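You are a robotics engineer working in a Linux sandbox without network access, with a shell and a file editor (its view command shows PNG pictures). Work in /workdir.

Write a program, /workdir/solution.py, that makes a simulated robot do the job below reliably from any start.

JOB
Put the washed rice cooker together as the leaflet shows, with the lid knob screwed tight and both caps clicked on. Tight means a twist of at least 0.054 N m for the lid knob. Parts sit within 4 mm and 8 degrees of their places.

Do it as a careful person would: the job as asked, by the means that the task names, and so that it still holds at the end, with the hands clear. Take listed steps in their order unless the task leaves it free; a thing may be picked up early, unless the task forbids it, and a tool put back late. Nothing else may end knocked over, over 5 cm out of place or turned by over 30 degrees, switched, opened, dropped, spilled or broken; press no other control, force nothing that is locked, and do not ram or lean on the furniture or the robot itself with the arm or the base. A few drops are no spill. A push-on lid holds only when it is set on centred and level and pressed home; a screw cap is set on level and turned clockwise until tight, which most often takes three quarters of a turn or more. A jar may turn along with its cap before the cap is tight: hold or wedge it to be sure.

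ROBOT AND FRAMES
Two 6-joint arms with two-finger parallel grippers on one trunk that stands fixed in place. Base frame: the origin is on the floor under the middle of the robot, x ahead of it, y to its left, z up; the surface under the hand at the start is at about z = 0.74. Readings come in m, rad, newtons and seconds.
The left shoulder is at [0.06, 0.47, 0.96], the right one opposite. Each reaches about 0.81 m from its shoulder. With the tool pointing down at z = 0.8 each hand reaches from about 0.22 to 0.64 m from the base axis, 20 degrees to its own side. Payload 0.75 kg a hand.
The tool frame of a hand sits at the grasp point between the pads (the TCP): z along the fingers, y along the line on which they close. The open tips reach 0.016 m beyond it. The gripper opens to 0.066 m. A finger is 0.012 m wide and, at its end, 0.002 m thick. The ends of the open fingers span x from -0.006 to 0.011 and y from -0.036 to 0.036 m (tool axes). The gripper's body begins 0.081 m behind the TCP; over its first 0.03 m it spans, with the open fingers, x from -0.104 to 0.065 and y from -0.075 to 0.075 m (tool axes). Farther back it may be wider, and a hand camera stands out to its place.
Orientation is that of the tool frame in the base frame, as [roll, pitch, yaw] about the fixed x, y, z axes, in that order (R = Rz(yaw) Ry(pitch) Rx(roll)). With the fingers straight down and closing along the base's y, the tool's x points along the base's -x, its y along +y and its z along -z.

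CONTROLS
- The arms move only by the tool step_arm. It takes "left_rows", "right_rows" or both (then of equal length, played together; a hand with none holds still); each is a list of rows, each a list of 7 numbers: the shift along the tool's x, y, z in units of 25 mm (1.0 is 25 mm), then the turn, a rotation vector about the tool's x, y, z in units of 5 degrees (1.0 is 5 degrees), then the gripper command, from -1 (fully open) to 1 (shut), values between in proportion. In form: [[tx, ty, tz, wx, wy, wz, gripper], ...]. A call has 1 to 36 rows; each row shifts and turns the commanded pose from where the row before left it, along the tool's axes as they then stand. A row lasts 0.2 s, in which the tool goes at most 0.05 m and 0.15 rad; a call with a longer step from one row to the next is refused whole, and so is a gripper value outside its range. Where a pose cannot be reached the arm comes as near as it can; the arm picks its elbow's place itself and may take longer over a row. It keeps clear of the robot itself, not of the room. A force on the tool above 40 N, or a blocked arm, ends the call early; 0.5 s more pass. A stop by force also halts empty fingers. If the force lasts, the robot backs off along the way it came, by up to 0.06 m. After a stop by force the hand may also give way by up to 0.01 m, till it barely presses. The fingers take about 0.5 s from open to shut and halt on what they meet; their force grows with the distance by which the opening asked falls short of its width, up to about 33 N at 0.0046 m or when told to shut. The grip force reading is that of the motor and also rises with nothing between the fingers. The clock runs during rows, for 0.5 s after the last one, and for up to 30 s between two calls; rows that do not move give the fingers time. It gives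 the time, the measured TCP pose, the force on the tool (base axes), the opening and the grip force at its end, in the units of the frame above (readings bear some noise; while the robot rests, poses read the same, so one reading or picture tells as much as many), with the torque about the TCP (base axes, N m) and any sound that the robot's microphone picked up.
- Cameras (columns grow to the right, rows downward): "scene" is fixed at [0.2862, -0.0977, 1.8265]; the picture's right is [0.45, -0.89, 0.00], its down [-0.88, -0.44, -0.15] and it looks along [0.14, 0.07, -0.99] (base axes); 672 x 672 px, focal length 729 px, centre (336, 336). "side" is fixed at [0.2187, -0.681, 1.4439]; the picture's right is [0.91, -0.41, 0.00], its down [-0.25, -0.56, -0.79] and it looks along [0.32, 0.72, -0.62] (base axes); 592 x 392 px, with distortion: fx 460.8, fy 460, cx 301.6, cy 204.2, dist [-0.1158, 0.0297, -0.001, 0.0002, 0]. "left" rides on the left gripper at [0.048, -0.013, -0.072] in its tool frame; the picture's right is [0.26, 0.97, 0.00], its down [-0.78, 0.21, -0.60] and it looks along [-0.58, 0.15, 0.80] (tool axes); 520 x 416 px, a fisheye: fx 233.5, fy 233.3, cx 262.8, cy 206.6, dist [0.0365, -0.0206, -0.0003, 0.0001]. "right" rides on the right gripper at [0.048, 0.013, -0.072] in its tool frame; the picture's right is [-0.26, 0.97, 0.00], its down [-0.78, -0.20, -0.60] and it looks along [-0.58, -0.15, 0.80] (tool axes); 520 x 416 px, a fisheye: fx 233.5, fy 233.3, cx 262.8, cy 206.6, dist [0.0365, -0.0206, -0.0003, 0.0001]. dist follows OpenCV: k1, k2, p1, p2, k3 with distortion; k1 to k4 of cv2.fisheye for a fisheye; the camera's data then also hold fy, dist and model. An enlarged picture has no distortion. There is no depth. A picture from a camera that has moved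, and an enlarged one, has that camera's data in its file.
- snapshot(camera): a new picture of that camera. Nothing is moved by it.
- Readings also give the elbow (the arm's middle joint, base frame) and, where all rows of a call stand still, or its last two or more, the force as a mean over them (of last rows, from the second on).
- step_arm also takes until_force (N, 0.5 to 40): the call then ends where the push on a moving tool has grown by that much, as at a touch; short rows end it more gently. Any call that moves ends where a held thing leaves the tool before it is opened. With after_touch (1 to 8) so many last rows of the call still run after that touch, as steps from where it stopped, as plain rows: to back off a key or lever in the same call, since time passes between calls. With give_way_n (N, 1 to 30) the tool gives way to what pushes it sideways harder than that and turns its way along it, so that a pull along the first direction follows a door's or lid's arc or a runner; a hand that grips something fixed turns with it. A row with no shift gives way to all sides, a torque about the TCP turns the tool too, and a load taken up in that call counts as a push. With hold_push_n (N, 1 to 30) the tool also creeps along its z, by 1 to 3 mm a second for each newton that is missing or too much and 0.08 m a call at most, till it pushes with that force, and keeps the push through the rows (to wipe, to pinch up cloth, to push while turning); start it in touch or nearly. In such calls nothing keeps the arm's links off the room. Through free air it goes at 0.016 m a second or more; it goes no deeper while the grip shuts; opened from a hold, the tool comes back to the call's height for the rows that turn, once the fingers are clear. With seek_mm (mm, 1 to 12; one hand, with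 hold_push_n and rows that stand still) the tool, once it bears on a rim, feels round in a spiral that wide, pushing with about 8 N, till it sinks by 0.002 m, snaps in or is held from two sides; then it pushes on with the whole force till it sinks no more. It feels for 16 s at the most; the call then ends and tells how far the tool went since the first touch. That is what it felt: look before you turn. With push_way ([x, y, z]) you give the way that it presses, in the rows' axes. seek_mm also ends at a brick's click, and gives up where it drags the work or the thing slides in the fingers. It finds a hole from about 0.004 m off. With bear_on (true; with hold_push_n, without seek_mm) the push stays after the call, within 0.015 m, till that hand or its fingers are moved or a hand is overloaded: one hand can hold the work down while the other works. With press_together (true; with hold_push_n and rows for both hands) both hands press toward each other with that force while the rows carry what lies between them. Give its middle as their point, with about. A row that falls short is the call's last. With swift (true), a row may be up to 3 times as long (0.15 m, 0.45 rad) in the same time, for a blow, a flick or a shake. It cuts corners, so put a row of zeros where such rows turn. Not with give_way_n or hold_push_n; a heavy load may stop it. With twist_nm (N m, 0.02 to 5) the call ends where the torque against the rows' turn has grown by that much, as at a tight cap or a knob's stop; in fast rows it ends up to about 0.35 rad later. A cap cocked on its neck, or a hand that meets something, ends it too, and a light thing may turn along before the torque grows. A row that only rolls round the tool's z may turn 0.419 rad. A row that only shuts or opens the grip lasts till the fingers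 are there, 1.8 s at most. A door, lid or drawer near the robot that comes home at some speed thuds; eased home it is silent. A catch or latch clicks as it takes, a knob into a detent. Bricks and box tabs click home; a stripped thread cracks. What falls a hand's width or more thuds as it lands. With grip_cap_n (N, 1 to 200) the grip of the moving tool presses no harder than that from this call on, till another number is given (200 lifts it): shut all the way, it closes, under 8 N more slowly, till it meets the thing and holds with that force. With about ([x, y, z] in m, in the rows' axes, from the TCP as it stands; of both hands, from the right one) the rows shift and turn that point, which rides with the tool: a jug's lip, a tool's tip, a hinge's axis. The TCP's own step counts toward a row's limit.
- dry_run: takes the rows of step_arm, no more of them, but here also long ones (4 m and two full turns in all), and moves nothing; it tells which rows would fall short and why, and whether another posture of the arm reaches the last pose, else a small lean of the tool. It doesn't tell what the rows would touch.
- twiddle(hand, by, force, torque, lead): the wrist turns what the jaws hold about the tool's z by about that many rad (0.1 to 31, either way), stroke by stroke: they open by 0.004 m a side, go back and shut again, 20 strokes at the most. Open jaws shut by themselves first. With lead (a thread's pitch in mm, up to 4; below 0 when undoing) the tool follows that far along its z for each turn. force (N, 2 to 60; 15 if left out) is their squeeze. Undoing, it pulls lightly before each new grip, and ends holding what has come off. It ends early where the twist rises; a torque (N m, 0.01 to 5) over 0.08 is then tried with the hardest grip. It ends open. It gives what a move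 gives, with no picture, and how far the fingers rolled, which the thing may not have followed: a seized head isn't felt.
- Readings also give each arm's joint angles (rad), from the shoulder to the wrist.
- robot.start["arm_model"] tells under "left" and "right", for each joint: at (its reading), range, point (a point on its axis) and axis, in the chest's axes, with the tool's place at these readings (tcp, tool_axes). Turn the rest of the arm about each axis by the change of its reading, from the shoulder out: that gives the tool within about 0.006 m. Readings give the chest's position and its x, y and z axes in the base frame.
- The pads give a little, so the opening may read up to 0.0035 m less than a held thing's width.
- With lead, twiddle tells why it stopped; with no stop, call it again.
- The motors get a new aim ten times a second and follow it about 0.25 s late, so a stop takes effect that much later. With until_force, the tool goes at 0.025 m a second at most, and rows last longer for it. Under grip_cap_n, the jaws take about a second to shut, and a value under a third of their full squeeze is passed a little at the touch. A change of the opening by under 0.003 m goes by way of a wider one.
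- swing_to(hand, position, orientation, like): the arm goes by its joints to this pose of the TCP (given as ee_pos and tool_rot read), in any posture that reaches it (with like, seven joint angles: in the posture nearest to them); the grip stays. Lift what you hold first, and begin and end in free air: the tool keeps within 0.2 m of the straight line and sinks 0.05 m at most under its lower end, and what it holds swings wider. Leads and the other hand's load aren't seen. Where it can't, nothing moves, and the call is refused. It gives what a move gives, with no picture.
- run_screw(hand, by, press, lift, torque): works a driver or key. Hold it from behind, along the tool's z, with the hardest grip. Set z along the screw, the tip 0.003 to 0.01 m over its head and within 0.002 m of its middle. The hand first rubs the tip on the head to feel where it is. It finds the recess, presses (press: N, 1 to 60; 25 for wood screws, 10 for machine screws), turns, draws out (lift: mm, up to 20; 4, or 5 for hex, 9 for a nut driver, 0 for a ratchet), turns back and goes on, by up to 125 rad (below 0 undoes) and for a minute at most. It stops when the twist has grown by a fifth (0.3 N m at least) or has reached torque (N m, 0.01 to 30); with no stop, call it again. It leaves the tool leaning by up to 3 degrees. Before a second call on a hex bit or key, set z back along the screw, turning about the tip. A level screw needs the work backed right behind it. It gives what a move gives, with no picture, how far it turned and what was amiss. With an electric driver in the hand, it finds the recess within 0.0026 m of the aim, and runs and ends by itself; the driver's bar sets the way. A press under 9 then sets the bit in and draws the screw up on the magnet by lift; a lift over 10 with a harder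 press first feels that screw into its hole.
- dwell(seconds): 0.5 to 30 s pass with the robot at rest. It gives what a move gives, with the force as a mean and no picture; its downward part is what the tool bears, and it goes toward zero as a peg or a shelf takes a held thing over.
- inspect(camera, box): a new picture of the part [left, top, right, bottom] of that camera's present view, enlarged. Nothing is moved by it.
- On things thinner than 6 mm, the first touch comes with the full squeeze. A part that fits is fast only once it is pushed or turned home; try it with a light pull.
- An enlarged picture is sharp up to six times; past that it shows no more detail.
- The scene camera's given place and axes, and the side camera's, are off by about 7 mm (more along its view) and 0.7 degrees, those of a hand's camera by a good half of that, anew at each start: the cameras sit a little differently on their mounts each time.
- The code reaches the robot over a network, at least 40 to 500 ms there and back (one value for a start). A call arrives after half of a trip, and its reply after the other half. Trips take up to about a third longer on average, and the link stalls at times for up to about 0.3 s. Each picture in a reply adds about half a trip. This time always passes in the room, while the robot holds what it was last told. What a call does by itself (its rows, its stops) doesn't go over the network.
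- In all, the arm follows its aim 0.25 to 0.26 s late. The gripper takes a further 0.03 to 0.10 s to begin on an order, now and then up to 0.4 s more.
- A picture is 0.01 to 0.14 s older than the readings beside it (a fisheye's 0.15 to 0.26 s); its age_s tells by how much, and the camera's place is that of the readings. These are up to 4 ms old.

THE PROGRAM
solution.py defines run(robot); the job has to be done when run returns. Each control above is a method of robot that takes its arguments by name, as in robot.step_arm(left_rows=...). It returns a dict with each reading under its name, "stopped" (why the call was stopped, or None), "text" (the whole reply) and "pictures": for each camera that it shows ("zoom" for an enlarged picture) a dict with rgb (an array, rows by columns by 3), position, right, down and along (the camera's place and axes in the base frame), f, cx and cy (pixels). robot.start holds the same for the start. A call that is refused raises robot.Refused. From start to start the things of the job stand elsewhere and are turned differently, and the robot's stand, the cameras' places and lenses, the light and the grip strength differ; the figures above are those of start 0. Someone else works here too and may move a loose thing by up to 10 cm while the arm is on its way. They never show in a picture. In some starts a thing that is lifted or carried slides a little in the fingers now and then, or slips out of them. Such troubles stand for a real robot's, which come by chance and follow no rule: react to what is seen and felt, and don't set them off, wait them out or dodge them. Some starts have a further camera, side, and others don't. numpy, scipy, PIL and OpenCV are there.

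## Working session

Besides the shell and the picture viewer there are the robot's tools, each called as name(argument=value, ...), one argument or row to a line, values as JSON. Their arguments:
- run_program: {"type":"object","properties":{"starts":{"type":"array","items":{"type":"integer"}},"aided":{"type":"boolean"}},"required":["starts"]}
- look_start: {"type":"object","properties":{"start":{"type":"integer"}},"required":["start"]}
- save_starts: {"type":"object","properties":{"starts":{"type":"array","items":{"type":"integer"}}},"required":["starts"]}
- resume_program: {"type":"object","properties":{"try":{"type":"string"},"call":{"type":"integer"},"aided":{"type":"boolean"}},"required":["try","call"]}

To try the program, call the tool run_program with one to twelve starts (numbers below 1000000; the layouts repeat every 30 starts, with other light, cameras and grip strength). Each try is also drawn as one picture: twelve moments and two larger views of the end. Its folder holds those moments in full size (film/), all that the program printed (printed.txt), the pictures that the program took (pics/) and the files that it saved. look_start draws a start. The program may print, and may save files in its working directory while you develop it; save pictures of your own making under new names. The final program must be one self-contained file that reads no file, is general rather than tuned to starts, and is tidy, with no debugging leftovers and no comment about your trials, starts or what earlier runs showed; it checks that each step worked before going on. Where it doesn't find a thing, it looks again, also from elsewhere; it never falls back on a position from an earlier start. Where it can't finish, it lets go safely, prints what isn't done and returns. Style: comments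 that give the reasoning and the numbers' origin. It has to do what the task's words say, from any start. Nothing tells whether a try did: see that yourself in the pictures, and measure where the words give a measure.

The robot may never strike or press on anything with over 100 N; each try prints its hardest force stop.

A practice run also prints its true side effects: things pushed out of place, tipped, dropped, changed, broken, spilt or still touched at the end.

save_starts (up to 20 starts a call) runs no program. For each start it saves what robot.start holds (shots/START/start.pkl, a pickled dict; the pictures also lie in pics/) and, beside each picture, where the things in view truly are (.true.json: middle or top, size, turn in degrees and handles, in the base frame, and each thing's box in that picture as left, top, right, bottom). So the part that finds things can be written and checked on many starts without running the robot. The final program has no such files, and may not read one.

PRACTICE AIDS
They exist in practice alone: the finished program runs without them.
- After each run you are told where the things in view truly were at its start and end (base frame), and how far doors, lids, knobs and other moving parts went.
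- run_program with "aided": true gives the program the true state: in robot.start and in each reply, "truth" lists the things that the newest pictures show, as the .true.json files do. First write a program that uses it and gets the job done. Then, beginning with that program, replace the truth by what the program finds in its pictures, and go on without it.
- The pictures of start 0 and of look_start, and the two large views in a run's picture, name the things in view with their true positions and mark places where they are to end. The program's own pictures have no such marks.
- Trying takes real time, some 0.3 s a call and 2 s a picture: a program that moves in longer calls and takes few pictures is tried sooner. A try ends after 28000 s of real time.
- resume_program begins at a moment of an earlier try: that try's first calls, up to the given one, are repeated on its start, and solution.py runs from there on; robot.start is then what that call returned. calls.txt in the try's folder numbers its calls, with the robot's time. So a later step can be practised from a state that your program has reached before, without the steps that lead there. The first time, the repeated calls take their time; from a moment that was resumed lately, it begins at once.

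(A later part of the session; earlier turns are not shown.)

View /workdir/v/a351.png

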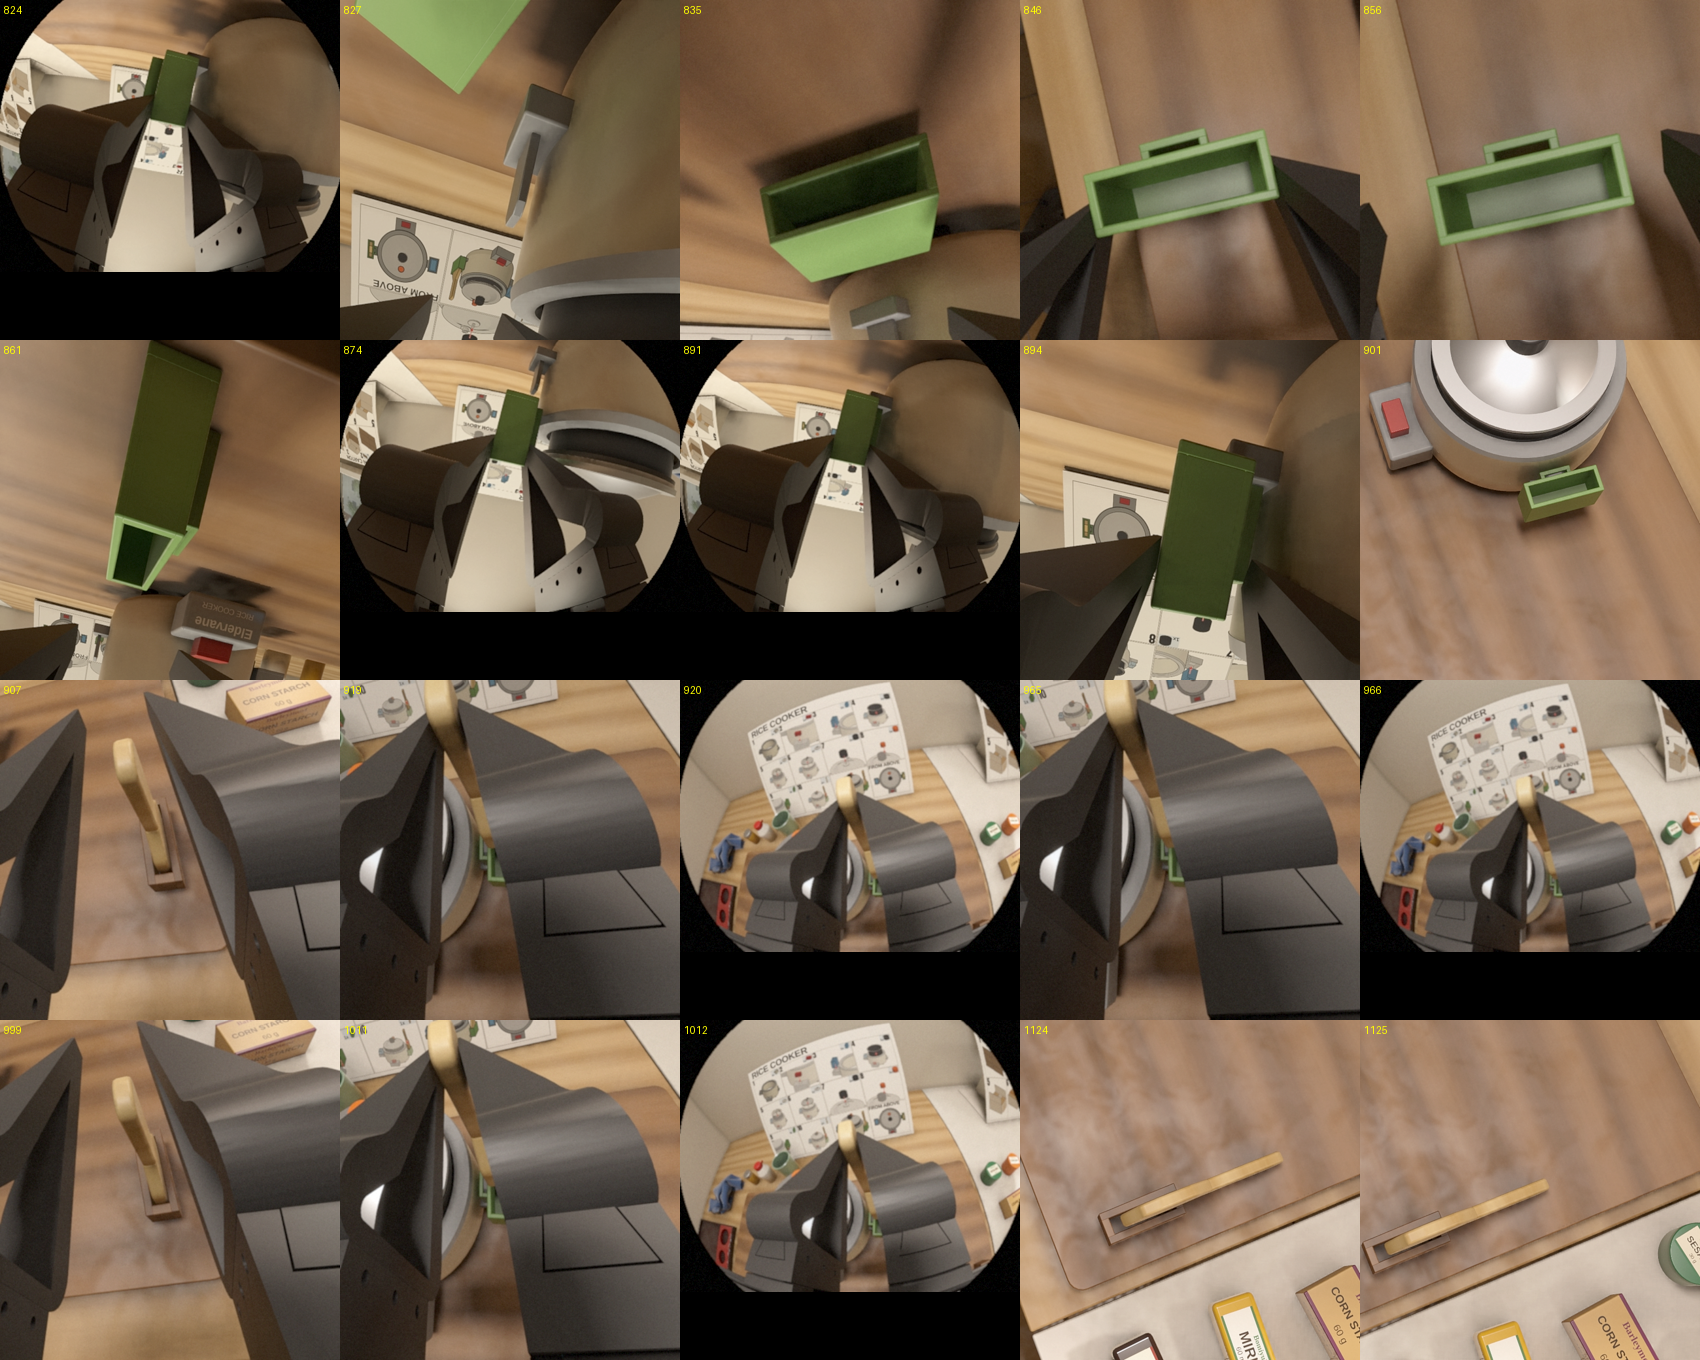

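```bash
cd /workdir; cmp solution.py bak/solution_062.py && echo same; wc -l src/*.py solution.py; ls runs | tail -12
```

```text
same
   108 src/10_math.py
   165 src/20_shape.py
   225 src/30_view.py
   350 src/40_arm.py
    76 src/50_things.py
    71 src/55_room.py
   161 src/60_cell.py
   217 src/70_plan.py
   160 src/74_find.py
   283 src/75_survey.py
   322 src/80_hands.py
   209 src/90_job.py
  2297 solution.py
  4644 total
059_start342
061_start342
062_start350
062_start351
062_start352
062_start353
062_start354
062_start355
062_start356
062_start357
062_start358
062_start359
```

```bash
cd /workdir; cat src/90_job.py
```

```text
# ---------------------------------------------------------------- the job

THREAD = 1080 * DEG  # the knob starts 3 mm above its seat and sinks 1 mm a turn


class Job(Hands):
    """Fits the parts in the leaflet's order and checks each."""

    def __init__(self, robot):
        super().__init__(robot)
        self.fast = set()  # the caps that have snapped, and the knob once it is tight
        self.wound = 0.0  # how far the knob has been screwed on
        self.mishaps = Trouble, robot.Refused, ValueError, cv2.error  # the last two: a picture that yields no fit

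    def prepare(self):
        """Finds the cooker, learns the arms' errors, and finds the parts, the large ones first."""
        for arm in self.arms:
            arm.follow([arm.rest])
        if not any(self.find_cooker(radius) for radius in (0.09, 0.05, 0.14)):
            raise Trouble('the cooker is not to be seen')
        self.things['unknown'] = slab('unknown', -300, 200, -400, 400, 0, 150)  # all that may stand on the board
        for arm in self.arms:
            self.calibrate(arm)
            self.park(arm)
        del self.things['unknown']
        TAG[0] = 'survey'
        for part in sorted(self.parts, key=lambda part: -part.radius):
            with contextlib.suppress(*self.mishaps):  # it is looked for again when its turn comes
                self.find(part)

    def bring_home(self, part):
        """Makes the next move that the part needs."""
        goal = raised(self.home(part), part.proud)
        if part.name == 'lid':
            goal = goal @ spin(Z * 3 * DEG)  # the knob will drag it round by about as much
        moves = plan(self.arms, part, self.obstacles(part.name), goal)
        if part.name == 'vent cap' and (not moves or moves[-1].cost > VENT_LIMIT) and abs(self.lid_turn()) < 0.5:
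            return self.screw(self.handy_turn(part))
        if not moves:
            raise Trouble(f'no way to take the {part.name} to its place')
        note('=====', part.name, *[desc(m) for m in moves])
        try:
            held = self.take(part, moves[0])
            if held:
                self.put(part, moves[0], held)
        except Trouble:
            part.shun(moves[0].row)
            raise

    def lid_turn(self):
        return wrap(heading(self.things['lid'].pose[:3, 0]) - heading(self.things['cooker'].pose[:3, 0]))

    def lid_shift(self):
        return norm((self.things['lid'].pose - self.things['cooker'].pose)[:2, 3])

    def handy_turn(self, cap):
        """Behind the knob the vent may be out of reach. This is the turn of the lid that brings it best to hand."""
        lid, costs = self.things['lid'], {}
        for angle in np.array([-60, 60, -90, 90, -120, 120]) * DEG:
            turned = lid.at(lid.pose @ spin(Z * (angle - self.lid_turn())))
            goal = raised(turned.pose @ inverse(lid.home) @ cap.home, cap.proud)
            moves = plan(self.arms, cap, self.obstacles(cap.name, 'lid') + [turned], goal)
            costs[angle] = sum(move.cost + MOVE_COST for move in moves) + abs(angle) if moves else np.inf
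        note('handy', costs)
        return min(costs, key=costs.get)

    def sight_lid(self):
        knob = self.things['lid knob']  # from the side, its height has to be known to tell its place
        knob.pose[2, 3] = self.home(knob)[2, 3] + knob.proud * max(1 - self.wound / THREAD, 0)
        super().sight_lid()

    def screw(self, wanted=0.0):
        """Screws the knob tight, and leaves the lid centred and at the wanted turn.

        The lid is held by nothing but its friction under the hand's push, so it turns along as soon as the twist
        passes that friction's. This shows that the knob is tight and keeps the thread from harm.
        """
        TAG[0] = 'screw'
        self.sight_lid()
        proven, lag = False, 2 * DEG  # under a hard push the knob falls some degrees behind the hand
        for count in range(18):
            before = self.lid_turn()
            off, slack = wrap(before - wanted), np.clip(0.4 * count, 3.5, 5)  # 8 degrees are allowed
            if proven and abs(off) < (10 if wanted else slack) * DEG:
                if wanted or self.lid_shift() < (1.6 + 0.1 * count) * MM:  # well within the 4 mm that are asked
                    return
                self.turn_knob(0, 4)
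                self.sight_lid()
                note('CENTRED', self.lid_turn() / DEG, self.lid_shift() * 1e3); tr(self)
                continue
            if 'lid knob' not in self.fast:
                left = max(THREAD - self.wound + 5 * DEG, (self.wound - THREAD) / 2)
                angle, push = -np.clip(left, 15 * DEG, 330 * DEG), 6
            elif off > 3.5 * DEG:
                angle, push = -off - lag, 10
            else:  # back, with no push, to a little beyond its place, so that the last turn is a tightening one
                angle, push = 9 * DEG - off, 0
            turned = self.turn_knob(angle, push)
            self.sight_lid()
            followed = wrap(self.lid_turn() - before - turned / 2) + turned / 2
            self.wound -= turned - followed
            note('TURNED', np.array([turned, followed, self.wound, self.lid_turn()]) / DEG, 'centre', (self.things['lid'].pose - self.things['cooker'].pose)[:2, 3] * 1e3); tr(self)
            dragged = followed / turned > 0.6 or -followed > 3.5 * DEG - 0.02 * turned
            proven = push > 6 and (dragged or proven)
            if push > 6:
                lag = np.clip(followed - turned, 0, 8 * DEG)
            if dragged:
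                self.fast.add('lid knob')
            elif push <= 6 or turned < -13 * DEG:
                self.fast.discard('lid knob')
        raise Trouble('the knob would not come tight with the lid in place')

    def fasten(self, part):
        """Screws or clicks on a part that sits in its place."""
        if part.name == 'lid knob':
            self.screw()
        if part.name.endswith('cap') and part.name not in self.fast:
            if not any('snap' in arm.heard for arm in self.arms):
                self.press(part)
            self.fast.add(part.name)
        if part.name == 'vent cap' and 'lid knob' in self.fast:
            self.sight_lid()
            note('LID', self.lid_turn() / DEG, self.lid_shift() * 1e3); tr(self)
            if abs(self.lid_turn()) > 5 * DEG or self.lid_shift() > 2.8 * MM:
                self.screw()

    def fit(self, part, look):
        """Goes on with a part, after a look at it, until it is in its place and fast. Tells whether it is."""
        troubles = []
        for arm in self.arms:
            arm.heard = ''
        for _ in range(14):
            try:
                if look:
                    TAG[0] = 'check'
                    self.check_cooker()
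                    look(part)
                    look = None
                if self.seated(part):
                    self.settle(part)
                    self.fasten(part)
                    return True
                self.fast.discard(part.name)
                self.bring_home(part)
                if part.name in self.tried and not self.seated(part):
                    look = self.check  # it may rather be the cooker that has moved
            except self.mishaps as trouble:
                print(f'{part.name}: {trouble}.'); note('TROUBLE', trouble)
                self.recover()
                look = self.find
                troubles.append(str(trouble))
                if troubles.count(str(trouble)) > 4:
                    break
        return False

    def work(self):
        """Fits all parts, then takes up any that failed or has left its place. Gives the names of those not done."""
        done = {'cooker': True}
        for part in self.parts:
            done[part.name] = done[part.base] and self.fit(part, self.check)
            note('FIT', part.name, done[part.name], self.fast); tr(self, part.name); save_state(self, f's{self.parts.index(part) + 1}.pkl')
        TAG[0] = 'review'
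        self.check_cooker()
        for part in self.parts:
            if done[part.base] and (not done[part.name] or part.name not in STACK and self.strayed(part)):
                done[part.name] = self.fit(part, self.find)
        return [name for name in done if not done[name]]

    def recover(self):
        """Sets down what a hand still holds where it came from, and frees both hands."""
        if self.in_hand:
            arm, held, origin = self.in_hand
            self.in_hand = None
            try:
                arm.check_hold(arm.width)
                tool = origin @ inverse(held.pose)
                arm.line(raised(arm.pose(), held.depth + 0.01), pace=0.012)
                stood = held.name == 'paddle' and tilt(origin) < 0.3
                self.come_over(arm, raised(tool, 0.02 + (held.depth if stood else held.radius)), held)
                if stood:  # it came from its stand, and would fall beside it
                    any(self.seat(arm, tool, held.pose[:3, 3], STAND_DEPTH, attempt) for attempt in range(3))
                else:
                    arm.sink(raised(tool, 1 * MM), PAD, np.inf)  # by feel, as it may hang askew
            except self.mishaps:
                pass
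        for arm in self.arms:
            for _ in range(3):
                try:
                    if not self.parked(arm):
                        arm.set_fingers(arm.width + 0.008)
                        arm.line(backed(arm.pose(), 0.04), pace=0.012)
                        self.park(arm)
                    break
                except self.mishaps:
                    pass


def run(robot):
    job = Job(robot)
    try:
        job.prepare()
        left = job.work()
    except job.mishaps as trouble:
        print(f'Stopped: {trouble}.')
        left = [part.name for part in job.parts if not job.seated(part)]
    job.recover()
    print('Not done: ' + ', '.join(left) + '.' if left else 'The rice cooker is put together.')
```

```bash
cd /workdir; cat src/80_hands.py
```

```text
# ---------------------------------------------------------------- handling parts

FOOT = 38 * MM  # so far from its axis the cooker rocks; empty, it does so under 5 N on its switch
DROOP = 2.5 * DEG  # of the holder on its tongue
KNOB_HOLD = 17.5 * MM  # high on the knob, so that the fingers pass over the vent and its cap


class Hands(Survey):
    """Takes parts, sets them down, presses and turns them."""

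    def hand_views(self, arm, point, radius, wide=False, load=None):
        """An enlarged picture of a ball, and the whole picture if that is asked for or the ball is too near."""
        close = arm.close_view(point, radius)
        wide = wide or not close or radius > 0.6 * norm(point - arm.eye_pose()[:3, 3])
        views = [view for view in (close, wide and arm.view()) if view]
        for view in views:
            view.screens += self.screens(point, load and load.name)
            view.screens += [(load.shape, view.tool @ load.pose)] if load else []
        return views

    def sight_part(self, arm, part, loose):
        """Finds a part anew with the camera of the hand over it. A loose one may lean or stand at another height."""
        views = self.hand_views(arm, part.centre, part.radius + 0.014)
        spread = sizes([3, 3, 2 if loose else 0.6], [5 if loose else 0.4] * 2 + [0.1 if part.order > 2 else 6])
        spread = doubts(part.pose, frame(part.pose[:3, :3], part.centre) if part.order > 2 and tilt(part.pose) < 1 else
                        shift(part.centre), spread)
        fit = locate(views, part.shape, [part.pose], spread, 0.008, level=True)
        if fit.score < PLAIN:  # from above, the step from the board to the table is easily mistaken
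            guesses = [raised(part.pose, step) for step in (-0.01, 0.01)]
            other = locate(views, part.shape, guesses, spread, 0.012, level=True)
            fit = other if other.score > fit.score + 0.12 else fit
        note('look', part.name, round(fit.score, 2), fit.count, gap(part.pose, fit.pose) * 1e3); mark(views, part.shape, fit.pose)
        if fit.score < SEEN:
            raise Trouble(f'the {part.name} is not where it should be')
        part.pose = either_way(views[0], part, fit.pose)

    def widest(self, tool, width, least):
        """The widest opening around a part that leaves the fingers room."""
        openings = np.minimum(width + np.linspace(WIDE_GAP, least, 5), OPEN)
        free = np.array([clearance(tool[None], hand_balls(o), self.obstacles(), 2.5 * MM)[0] for o in openings])
        return openings[(free > free.max() - 0.3 * MM).argmax()]

    def come_over(self, arm, tool, load=None):
        for other in self.arms:
            if other is not arm:
                self.park(other)
        self.travel(arm, arm.solve(tool), load, pace=0.03 if load else 0.045)

    def take(self, part, move):
        """Lifts a part and gives it as it sits in the hand; None if a close look calls for another grasp."""
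        arm, planned = move.arm, part.pose
        TAG[0] = 'pick'
        arm.opening = self.widest(move.pick, move.width, TIGHT_GAP)
        self.come_over(arm, backed(move.pick, 0.04))
        self.sight_part(arm, part, loose=not part.lies_flat)
        tool = part.pose @ move.grasp
        free = clearance(tool[None], hand_balls(move.width + TIGHT_GAP), self.obstacles(part.name))[0]
        if norm(gap(planned, part.pose)[3:]) > 12 * DEG or arm.room(arm.solve(tool)) < -0.03 or free < -1.5 * MM:
            return None
        arm.lower(tool, PAD, 0.5 * MM, within=1.2 * MM, way=way_out(tool))
        if part.name == 'lid':  # its stud is only 11 mm long, so the tips go right down to its foot
            arm.sink(raised(tool, -1 * MM), PAD, 0)
        note('pick miss', arm.miss(tool, PAD) * 1e3)
        arm.grip(move.width)
        st(arm, 'shut')
        # Shutting centres the part between the pads and turns it square to them.
        off = gap(shift(PAD), inverse(tool) @ arm.pose() @ shift(PAD)) * [1, 0, 1, 0, 1, 0]
        if part.name == 'inner pot':  # lifted by its rim, it sags by 2 to 10 degrees
            off[3] = 6 * DEG * np.sign(move.grasp[:3, 1] @ move.grasp[:3, 3])
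        held = part.at(inverse(move.grasp @ nudged(shift(PAD), off) @ shift(-PAD)))
        self.in_hand = arm, held, part.pose
        sunk = part.name == 'paddle' or norm(part.centre[:2] - self.home(part)[:2, 3]) < 0.02
        arm.line(raised(arm.pose(), max(0.03, sunk * part.depth + 0.015)), pace=0.012)
        st(arm, 'lifted')
        arm.check_hold(move.width)
        if part.name == 'lid':  # so short a hold has nothing to spare
            before = arm.pose() @ held.pose
            self.sight_held(self.hand_views(arm, before[:3, 3], part.radius, load=held), held)
            if (before - arm.pose() @ held.pose)[2, 3] > 4 * MM:
                raise Trouble('the lid has slid in the fingers')
        return held

    def sight_held(self, views, held):
        """Finds how the part sits in the fingers: it may have slid between the pads, or turned about their line."""
        view = views[-1] if held.radius > 0.05 else views[0]
        pads, sags = view.tool @ shift(PAD), held.name == 'inner pot'
        spread = sizes([1.5, 1 if sags else 0.4, 1.5], [5 if sags else 2, 5, 2])

        def fit_from(dx, dz, angle, reaches=(20, 14, 9, 6, 4, 3)):
            pose = pads @ frame(turns(Y, angle * DEG), [dx * MM, 0, dz * MM]) @ shift(-PAD) @ held.pose
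            return refine([view], held.shape, pose, doubts(pose, pads, spread), reaches)

        fits = [fit_from(0, 0, 0), fit_from(0, 0, 0, (9, 6, 4, 3))]
        slid = [fit_from(*start) for start in itertools.product((0, -4, 4), (0, -4, 4), (0, -10, 10)) if any(start)]
        if max(fit.score for fit in fits + slid) < 0.4:
            starts = itertools.product((-9, -4, 0, 4, 9), (-9, 0, 5, 10), (-32, -20, 0, 20, 32))
            slid += [fit_from(*start) for start in starts]
        # Most parts don't slide, and few by much.
        fit = max(fits + slid, key=lambda f: f.evidence * (1.15 if f in fits else 1) /
                  (1 + (norm(gap(view.tool @ held.pose, f.pose)[3:]) / (22 * DEG)) ** 2))
        note('held', round(fits[0].score, 2), fits[0].count, round(fit.score, 2), fit.count, gap(held.pose, inverse(view.tool) @ fit.pose) * 1e3); mark([view], held.shape, fit.pose)
        if fit.score < SEEN:
            raise Trouble(f'the {held.name} sits askew in the fingers')
        held.pose = inverse(view.tool) @ fit.pose
        for view in views:
            view.screens[-1] = (held.shape, view.tool @ held.pose)

    def sight_base(self, views, base):
        """How far the thing that will carry a part is seen from where it should be, as this arm has it."""
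        wobble = 3 if base.name == 'paddle holder' else 0.5  # it hangs loosely on its tongue
        spread = sizes([2, 2, 1], [wobble, wobble, 0.01 if base.order > 2 else 1.5])
        spread = doubts(base.pose, shift(base.centre), spread)
        fit = refine(views, base.shape, base.pose, spread, (14, 9, 6, 4, 3))
        # The round ones are mostly hidden by what goes into them, and the stand is of the board's wood.
        plain = base.order <= 2 and base.name != 'stand' and fit.count > 60
        if plain and fit.score < SURE:
            pushed = locate(views, base.shape, [base.pose], spread, 0.01, level=True)
            fit = pushed if pushed.score > fit.score + 0.04 else fit
        note('base', base.name, round(fit.score, 2), fit.count, gap(base.pose, fit.pose) * 1e3); mark(views, base.shape, fit.pose)
        if plain and fit.score < SEEN:
            raise Trouble(f'the {base.name} is not where it should be')
        return fit.pose @ inverse(base.pose) if fit.evidence > 3 else np.eye(4)

    def tipping(self, views, part):
        """How the cooker is seen to have tipped toward a part that presses on its side."""
        base = self.things[part.base]
        if base.name != 'cooker':
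            return np.eye(4)
        pivot = base.pose @ spin(Z * heading(part.home[:3, 3])) @ shift(X * FOOT)
        poses = [pivot @ spin(Y * angle * DEG) @ inverse(pivot) @ base.pose for angle in (0, 3, 6, 10, 14)]
        spread = sizes([2, 2, 0.5], [0.5, 4, 1.5])
        fits = [refine(views, base.shape, pose, doubts(pose, pivot, spread), (14, 9, 6, 4, 3)) for pose in poses]
        note('tipping', *['%.2f/%.1f' % (f.score, tilt(f.pose) / DEG) for f in fits])
        return max(fits, key=lambda f: f.score).pose @ inverse(base.pose)

    def put(self, part, move, held):
        """Brings the held part over its goal, looks at both, and lets it down."""
        arm, goal = move.arm, move.goal
        fitting = norm((goal - self.home(part))[:3, 3]) < 0.01
        standing = part.name == 'paddle' and tilt(goal) < 1 and not fitting
        base, depth = self.things['stand' if standing else part.base], STAND_DEPTH * standing + part.depth * fitting
        TAG[0] = 'put'
        for each in self.arms:
            each.heard = ''

        def look():
            arm.check_hold(move.width)
            low = carry(arm.pose() @ held.pose, held.middle * [1, 1, 0.3])
            views = self.hand_views(arm, low, part.radius + 0.025, depth > 0, held)
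            self.sight_held(views, held)
            return views

        if fitting:
            self.tried[part.name] += 1
        self.come_over(arm, raised(goal @ inverse(held.pose), depth + 0.028), held)
        rocked = 0
        for attempt in range(7):
            arm.lower(goal @ inverse(held.pose), held.pose[:3, 3], depth + 0.014, within=3 * MM)
            views = look()
            aim = upright(self.sight_base(views, base) @ goal, depth) if depth else goal
            if fitting and part.base == 'lid':  # it lies loosely on the stack, and a try may have shifted it
                self.things['lid'].pose[:2, 3] += (aim - goal)[:2, 3]
                goal = shift((aim - goal)[:3, 3] * [1, 1, 0]) @ goal
            tool = aim @ inverse(held.pose)
            way = np.array([raised(goal @ inverse(held.pose), height) for height in (0, depth / 2, depth)])
            free = clearance(way, hand_balls(move.width), self.obstacles(part.name)).min()
            note('room', arm.room(arm.solve(way)), 'free %.1f' % (free * 1e3), 'elbow %.2f' % arm.joints[2])
            if arm.room(arm.solve(way)).min() < -0.06 or free < -1 * MM:
                raise Trouble(f'the {part.name} has turned too far in the fingers')
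            if self.seat(arm, tool, held.pose[:3, 3], depth, attempt):
                if not depth or part.name in STACK:
                    break
                # A part that was merely pushed back in the fingers, or has tipped the cooker, would fall off.
                place = self.tipping(look(), part) @ goal
                left = (inverse(place) @ arm.pose() @ held.pose)[:3, 3]
                note('left', left * 1e3)
                if left[2] < depth - 3 * MM and norm(left[:2]) < 12 * MM:
                    break
                rocked += 1
            arm.line(raised(tool, depth + 0.028), pace=0.012)
            if rocked > 2:
                raise Trouble(f'the {part.name} stays on top')
        else:
            raise Trouble(f'the {part.name} would not go in')
        if fitting and part.name == 'paddle':
            # The holder droops outward, so the paddle's middle is in its place only with the foot at the inner wall.
            inward = 3.5 * MM if self.tried[part.name] <= FREE_TRIES else 0
            along, across = self.things['cooker'].pose[:3, :2].T
            aim = nudged(aim, np.r_[across * inward, along * DROOP])
            self.seat(arm, aim @ inverse(held.pose), held.pose[:3, 3], 0)
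            note('shoved', arm.miss(aim @ inverse(held.pose), held.pose[:3, 3]) * 1e3)
        part.pose, part.lies_flat = upright(arm.pose() @ held.pose, 0) if fitting else goal, not depth
        part.pose[2, 3] = goal[2, 3]
        self.let_go(arm, part, move.width)
        TAG[0] = 'after'
        if not fitting or part.name != 'paddle':
            self.sight_part(arm, part, loose=depth > 0)
        elif not self.sight_paddle():
            raise Trouble('the paddle is not in its holder')

    def seat(self, arm, goal, foot, depth, attempt=0):
        """Lets a part down. If it meets a rim, it is lifted and tried again a little aside. Tells whether it is in."""
        # A picture tells least along its line of sight, so the search is widest that way. Long parts have more play.
        sight, deep = turns(Z, heading(goal[:3, 3] - arm.eye_pose(goal)[:3, 3])), depth >= STAND_DEPTH
        stride = np.array([0.7, 0.4, 0]) * MM * (2 if deep else 1)
        height, wedged = depth, 0
        for peck in (0, 2 * attempt + 1, 2 * attempt + 2):
            aside = turns(Z, 2.4 * peck)[:, 0] * np.sqrt(peck)  # turns of the golden angle cover a disc evenly
            aim = shift(sight @ (aside * stride)) @ goal
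            if depth < 0.012:
                height = max(height, depth)  # a cap is lifted clear, so that it drags nothing along
            within = 0.5 * MM if depth < 0.012 or peck else 1 * MM
            arm.lower(aim, foot, height + 2.5 * MM, within, floor=min(height, depth) - 2.5 * MM)
            note('peck', peck, (aim - goal)[:2, 3] * 1e3, 'hover', arm.miss(aim, foot) * 1e3)
            height = arm.sink(aim, foot, depth - 3 * MM)
            wedged += height < depth - (12 if deep else 4) * MM  # less than that may be the arm's own give
            if height < 3 * MM or wedged > 2 or not depth:
                return True
        return False

    def let_go(self, arm, part, width):
        opening = self.widest(arm.pose(), width, DROP_GAP)
        if part.name == 'paddle':  # on the holder's sloping floor it would rock and topple, so it is let down in steps
            for step in np.arange(width + 2 * MM, opening - 3 * MM, 3.2 * MM):
                arm.set_fingers(step)
        arm.set_fingers(opening)
        self.in_hand = None
        st(arm, 'open')
        top = carry(part.pose, part.shape.skin)[:, 2].max() - carry(arm.pose(), PAD)[2]
        arm.line(backed(arm.pose(), max(0.04, top + 0.015)), pace=0.012)

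    def press(self, cap):
        """Presses on a cap with the shut fingertips, harder and harder till it snaps."""
        # The switch stands out beyond the foot of the light cooker, which tips unless the push is drawn inward.
        outer = cap.base == 'cooker'
        if outer:
            self.check_cooker()
        inward = self.things['cooker'].pose[:3, 0] * 1.2 * MM * outer
        spot = (2 * outer, 0, cap.high[2] / MM + 7.7)  # the tips reach 7.7 mm below the pads' middle
        presser = Part(cap.name, cap.shape, cap.base, (0, 0, 0), 0, 1, [(spot, axis, 0, 0) for axis in around(12)])
        place = self.home(cap)
        place[2, 3] += 1.4 * MM  # so high a cap stands until it snaps
        moves = cheapest([station(self.arms, presser, place, 0.02)] * 2, self.obstacles(cap.name), most=1)
        if not moves:
            raise Trouble(f'the {cap.name} is out of reach')
        arm, tool = moves[0].arm, moves[0].pick
        note('press', desc(moves[0]))
        TAG[0] = 'press'
        arm.opening = 0.004
        self.come_over(arm, raised(tool, 0.03))
        arm.lower(tool, PAD, 2 * MM, within=1.2 * MM)
        for push in range(4, 23, 3):
            miss = arm.miss(tool, PAD) * [1, 1, 0, 1, 1, 1]
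            miss[:3] += inward * (push > 4)
            arm.creep(miss, PAD, push=push)
            note('push', push, arm.miss(tool, PAD) * 1e3); st(arm)
            if 'snap' in arm.heard or arm.miss(tool, PAD)[2] > 6 * MM:  # so low, the cooker tips or the tips slid off
                break
        arm.line(raised(arm.pose(), 0.04), pace=0.006)
        if 'snap' not in arm.heard:
            raise Trouble(f'the {cap.name} did not click')
        cap.pose = self.home(cap)

    def sweep(self, point):
        """The arm and the poses of the widest stroke about a point, anticlockwise and 3 degrees apart.

        The knob is too far off for a hand that points straight down, so the hand leans and swings round it.
        """
        best = -np.inf, None, None
        for arm, lean in itertools.product(self.arms, np.arange(20, 66, 5) * DEG):
            courses = heading(point - carry(arm.origin, arm.shoulder)) + np.arange(-60, 61, 3) * DEG
            tools = tool_pose(point, courses, lean) @ shift(-PAD)
            able = np.minimum(*[arm.room(arm.solve(raised(tools, height))) for height in (0, 0.02)]) > 0.1
            able &= clearance(tools, hand_balls(0.044), self.obstacles('lid knob', 'lid', 'vent cap')) > 0.008
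            first, last = np.flatnonzero(np.r_[True, ~able[:21]])[-1], 20 + np.flatnonzero(np.r_[~able[20:], True])[0]
            if (last - first) * 3 * DEG - 0.6 * lean > best[0] and last - first > 3:
                best = (last - first) * 3 * DEG - 0.6 * lean, arm, tools[first:last]
        if best[1] is None:
            raise Trouble('the knob is out of reach')
        return best[1:]

    def turn_knob(self, angle, push):
        """Turns the knob stroke by stroke under a push, and leads it to the cooker's axis. Gives the hand's turn."""
        knob = self.things['lid knob']
        point = np.r_[self.things['cooker'].pose[:2, 3], knob.home[2, 3] + KNOB_HOLD]
        arm, tools = self.sweep(point)
        span = (len(tools) - 1) * 3 * DEG
        strokes = max(int(np.ceil(abs(angle) / span)), 1)
        middle = spin(Z * span / 2) @ shift(-point) @ tools[0]
        path = frame(turns(Z, np.linspace(-0.5, 0.5, len(tools)) * angle / strokes), point) @ middle
        note('strokes', arm.name, strokes, angle / strokes / DEG, 'lean', 180 - tilt(path[0]) / DEG)
        arm.opening, turned = 0.044, 0.0
        self.come_over(arm, raised(path[0], 0.03))
        # Shutting takes the knob to the middle between the fingers, so the arm's error that way has to be known.
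        astray, seen, across = (knob.pose[:3, 3] - point) * [1, 1, 0], knob.at(knob.pose), path[0][:3, 1]
        if strokes == 1:
            self.sight_part(arm, seen, loose=True)
        error = across * ((seen.centre - knob.centre) @ across)
        path, point = shift(error) @ path, point + error
        for stroke in range(strokes):
            if stroke:
                arm.follow(arm.solve(raised(path[::-1], 6 * MM)))
            miss = arm.lower(shift(astray) @ path[0], PAD, 1 * MM, within=1.5 * MM)
            arm.grip(0.032)
            before = arm.pose()
            hub, astray = carry(inverse(before), point + astray) * [1, 0, 1], 0 * astray
            arm.creep(np.zeros(6), PAD, push=push)
            st(arm, 'push')
            arm.follow(arm.solve(raised(path[1:], -miss[2])), pace=0.024 if abs(angle) > 0.5 else 0.006, push=push)
            st(arm, 'turn')
            for _ in range(3 * (strokes == 1 and push > 0)):
                miss = np.r_[(point - carry(arm.pose(), hub)) * [1, 1, 0], gap(arm.pose(), path[-1])[3:]]
                note('   centre', miss * 1e3)
                if norm(miss[:3]) > 0.8 * MM:
                    arm.creep(miss, hub, push=4, gain=0.8)
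            turned += gap(before, arm.pose())[5]
            arm.opening = 0.044  # the fingers are quicker than the arm, so they are off before the push is
            arm.follow([arm.joints])
        arm.line(raised(arm.pose(), 0.03), pace=0.012)
        return turned
```

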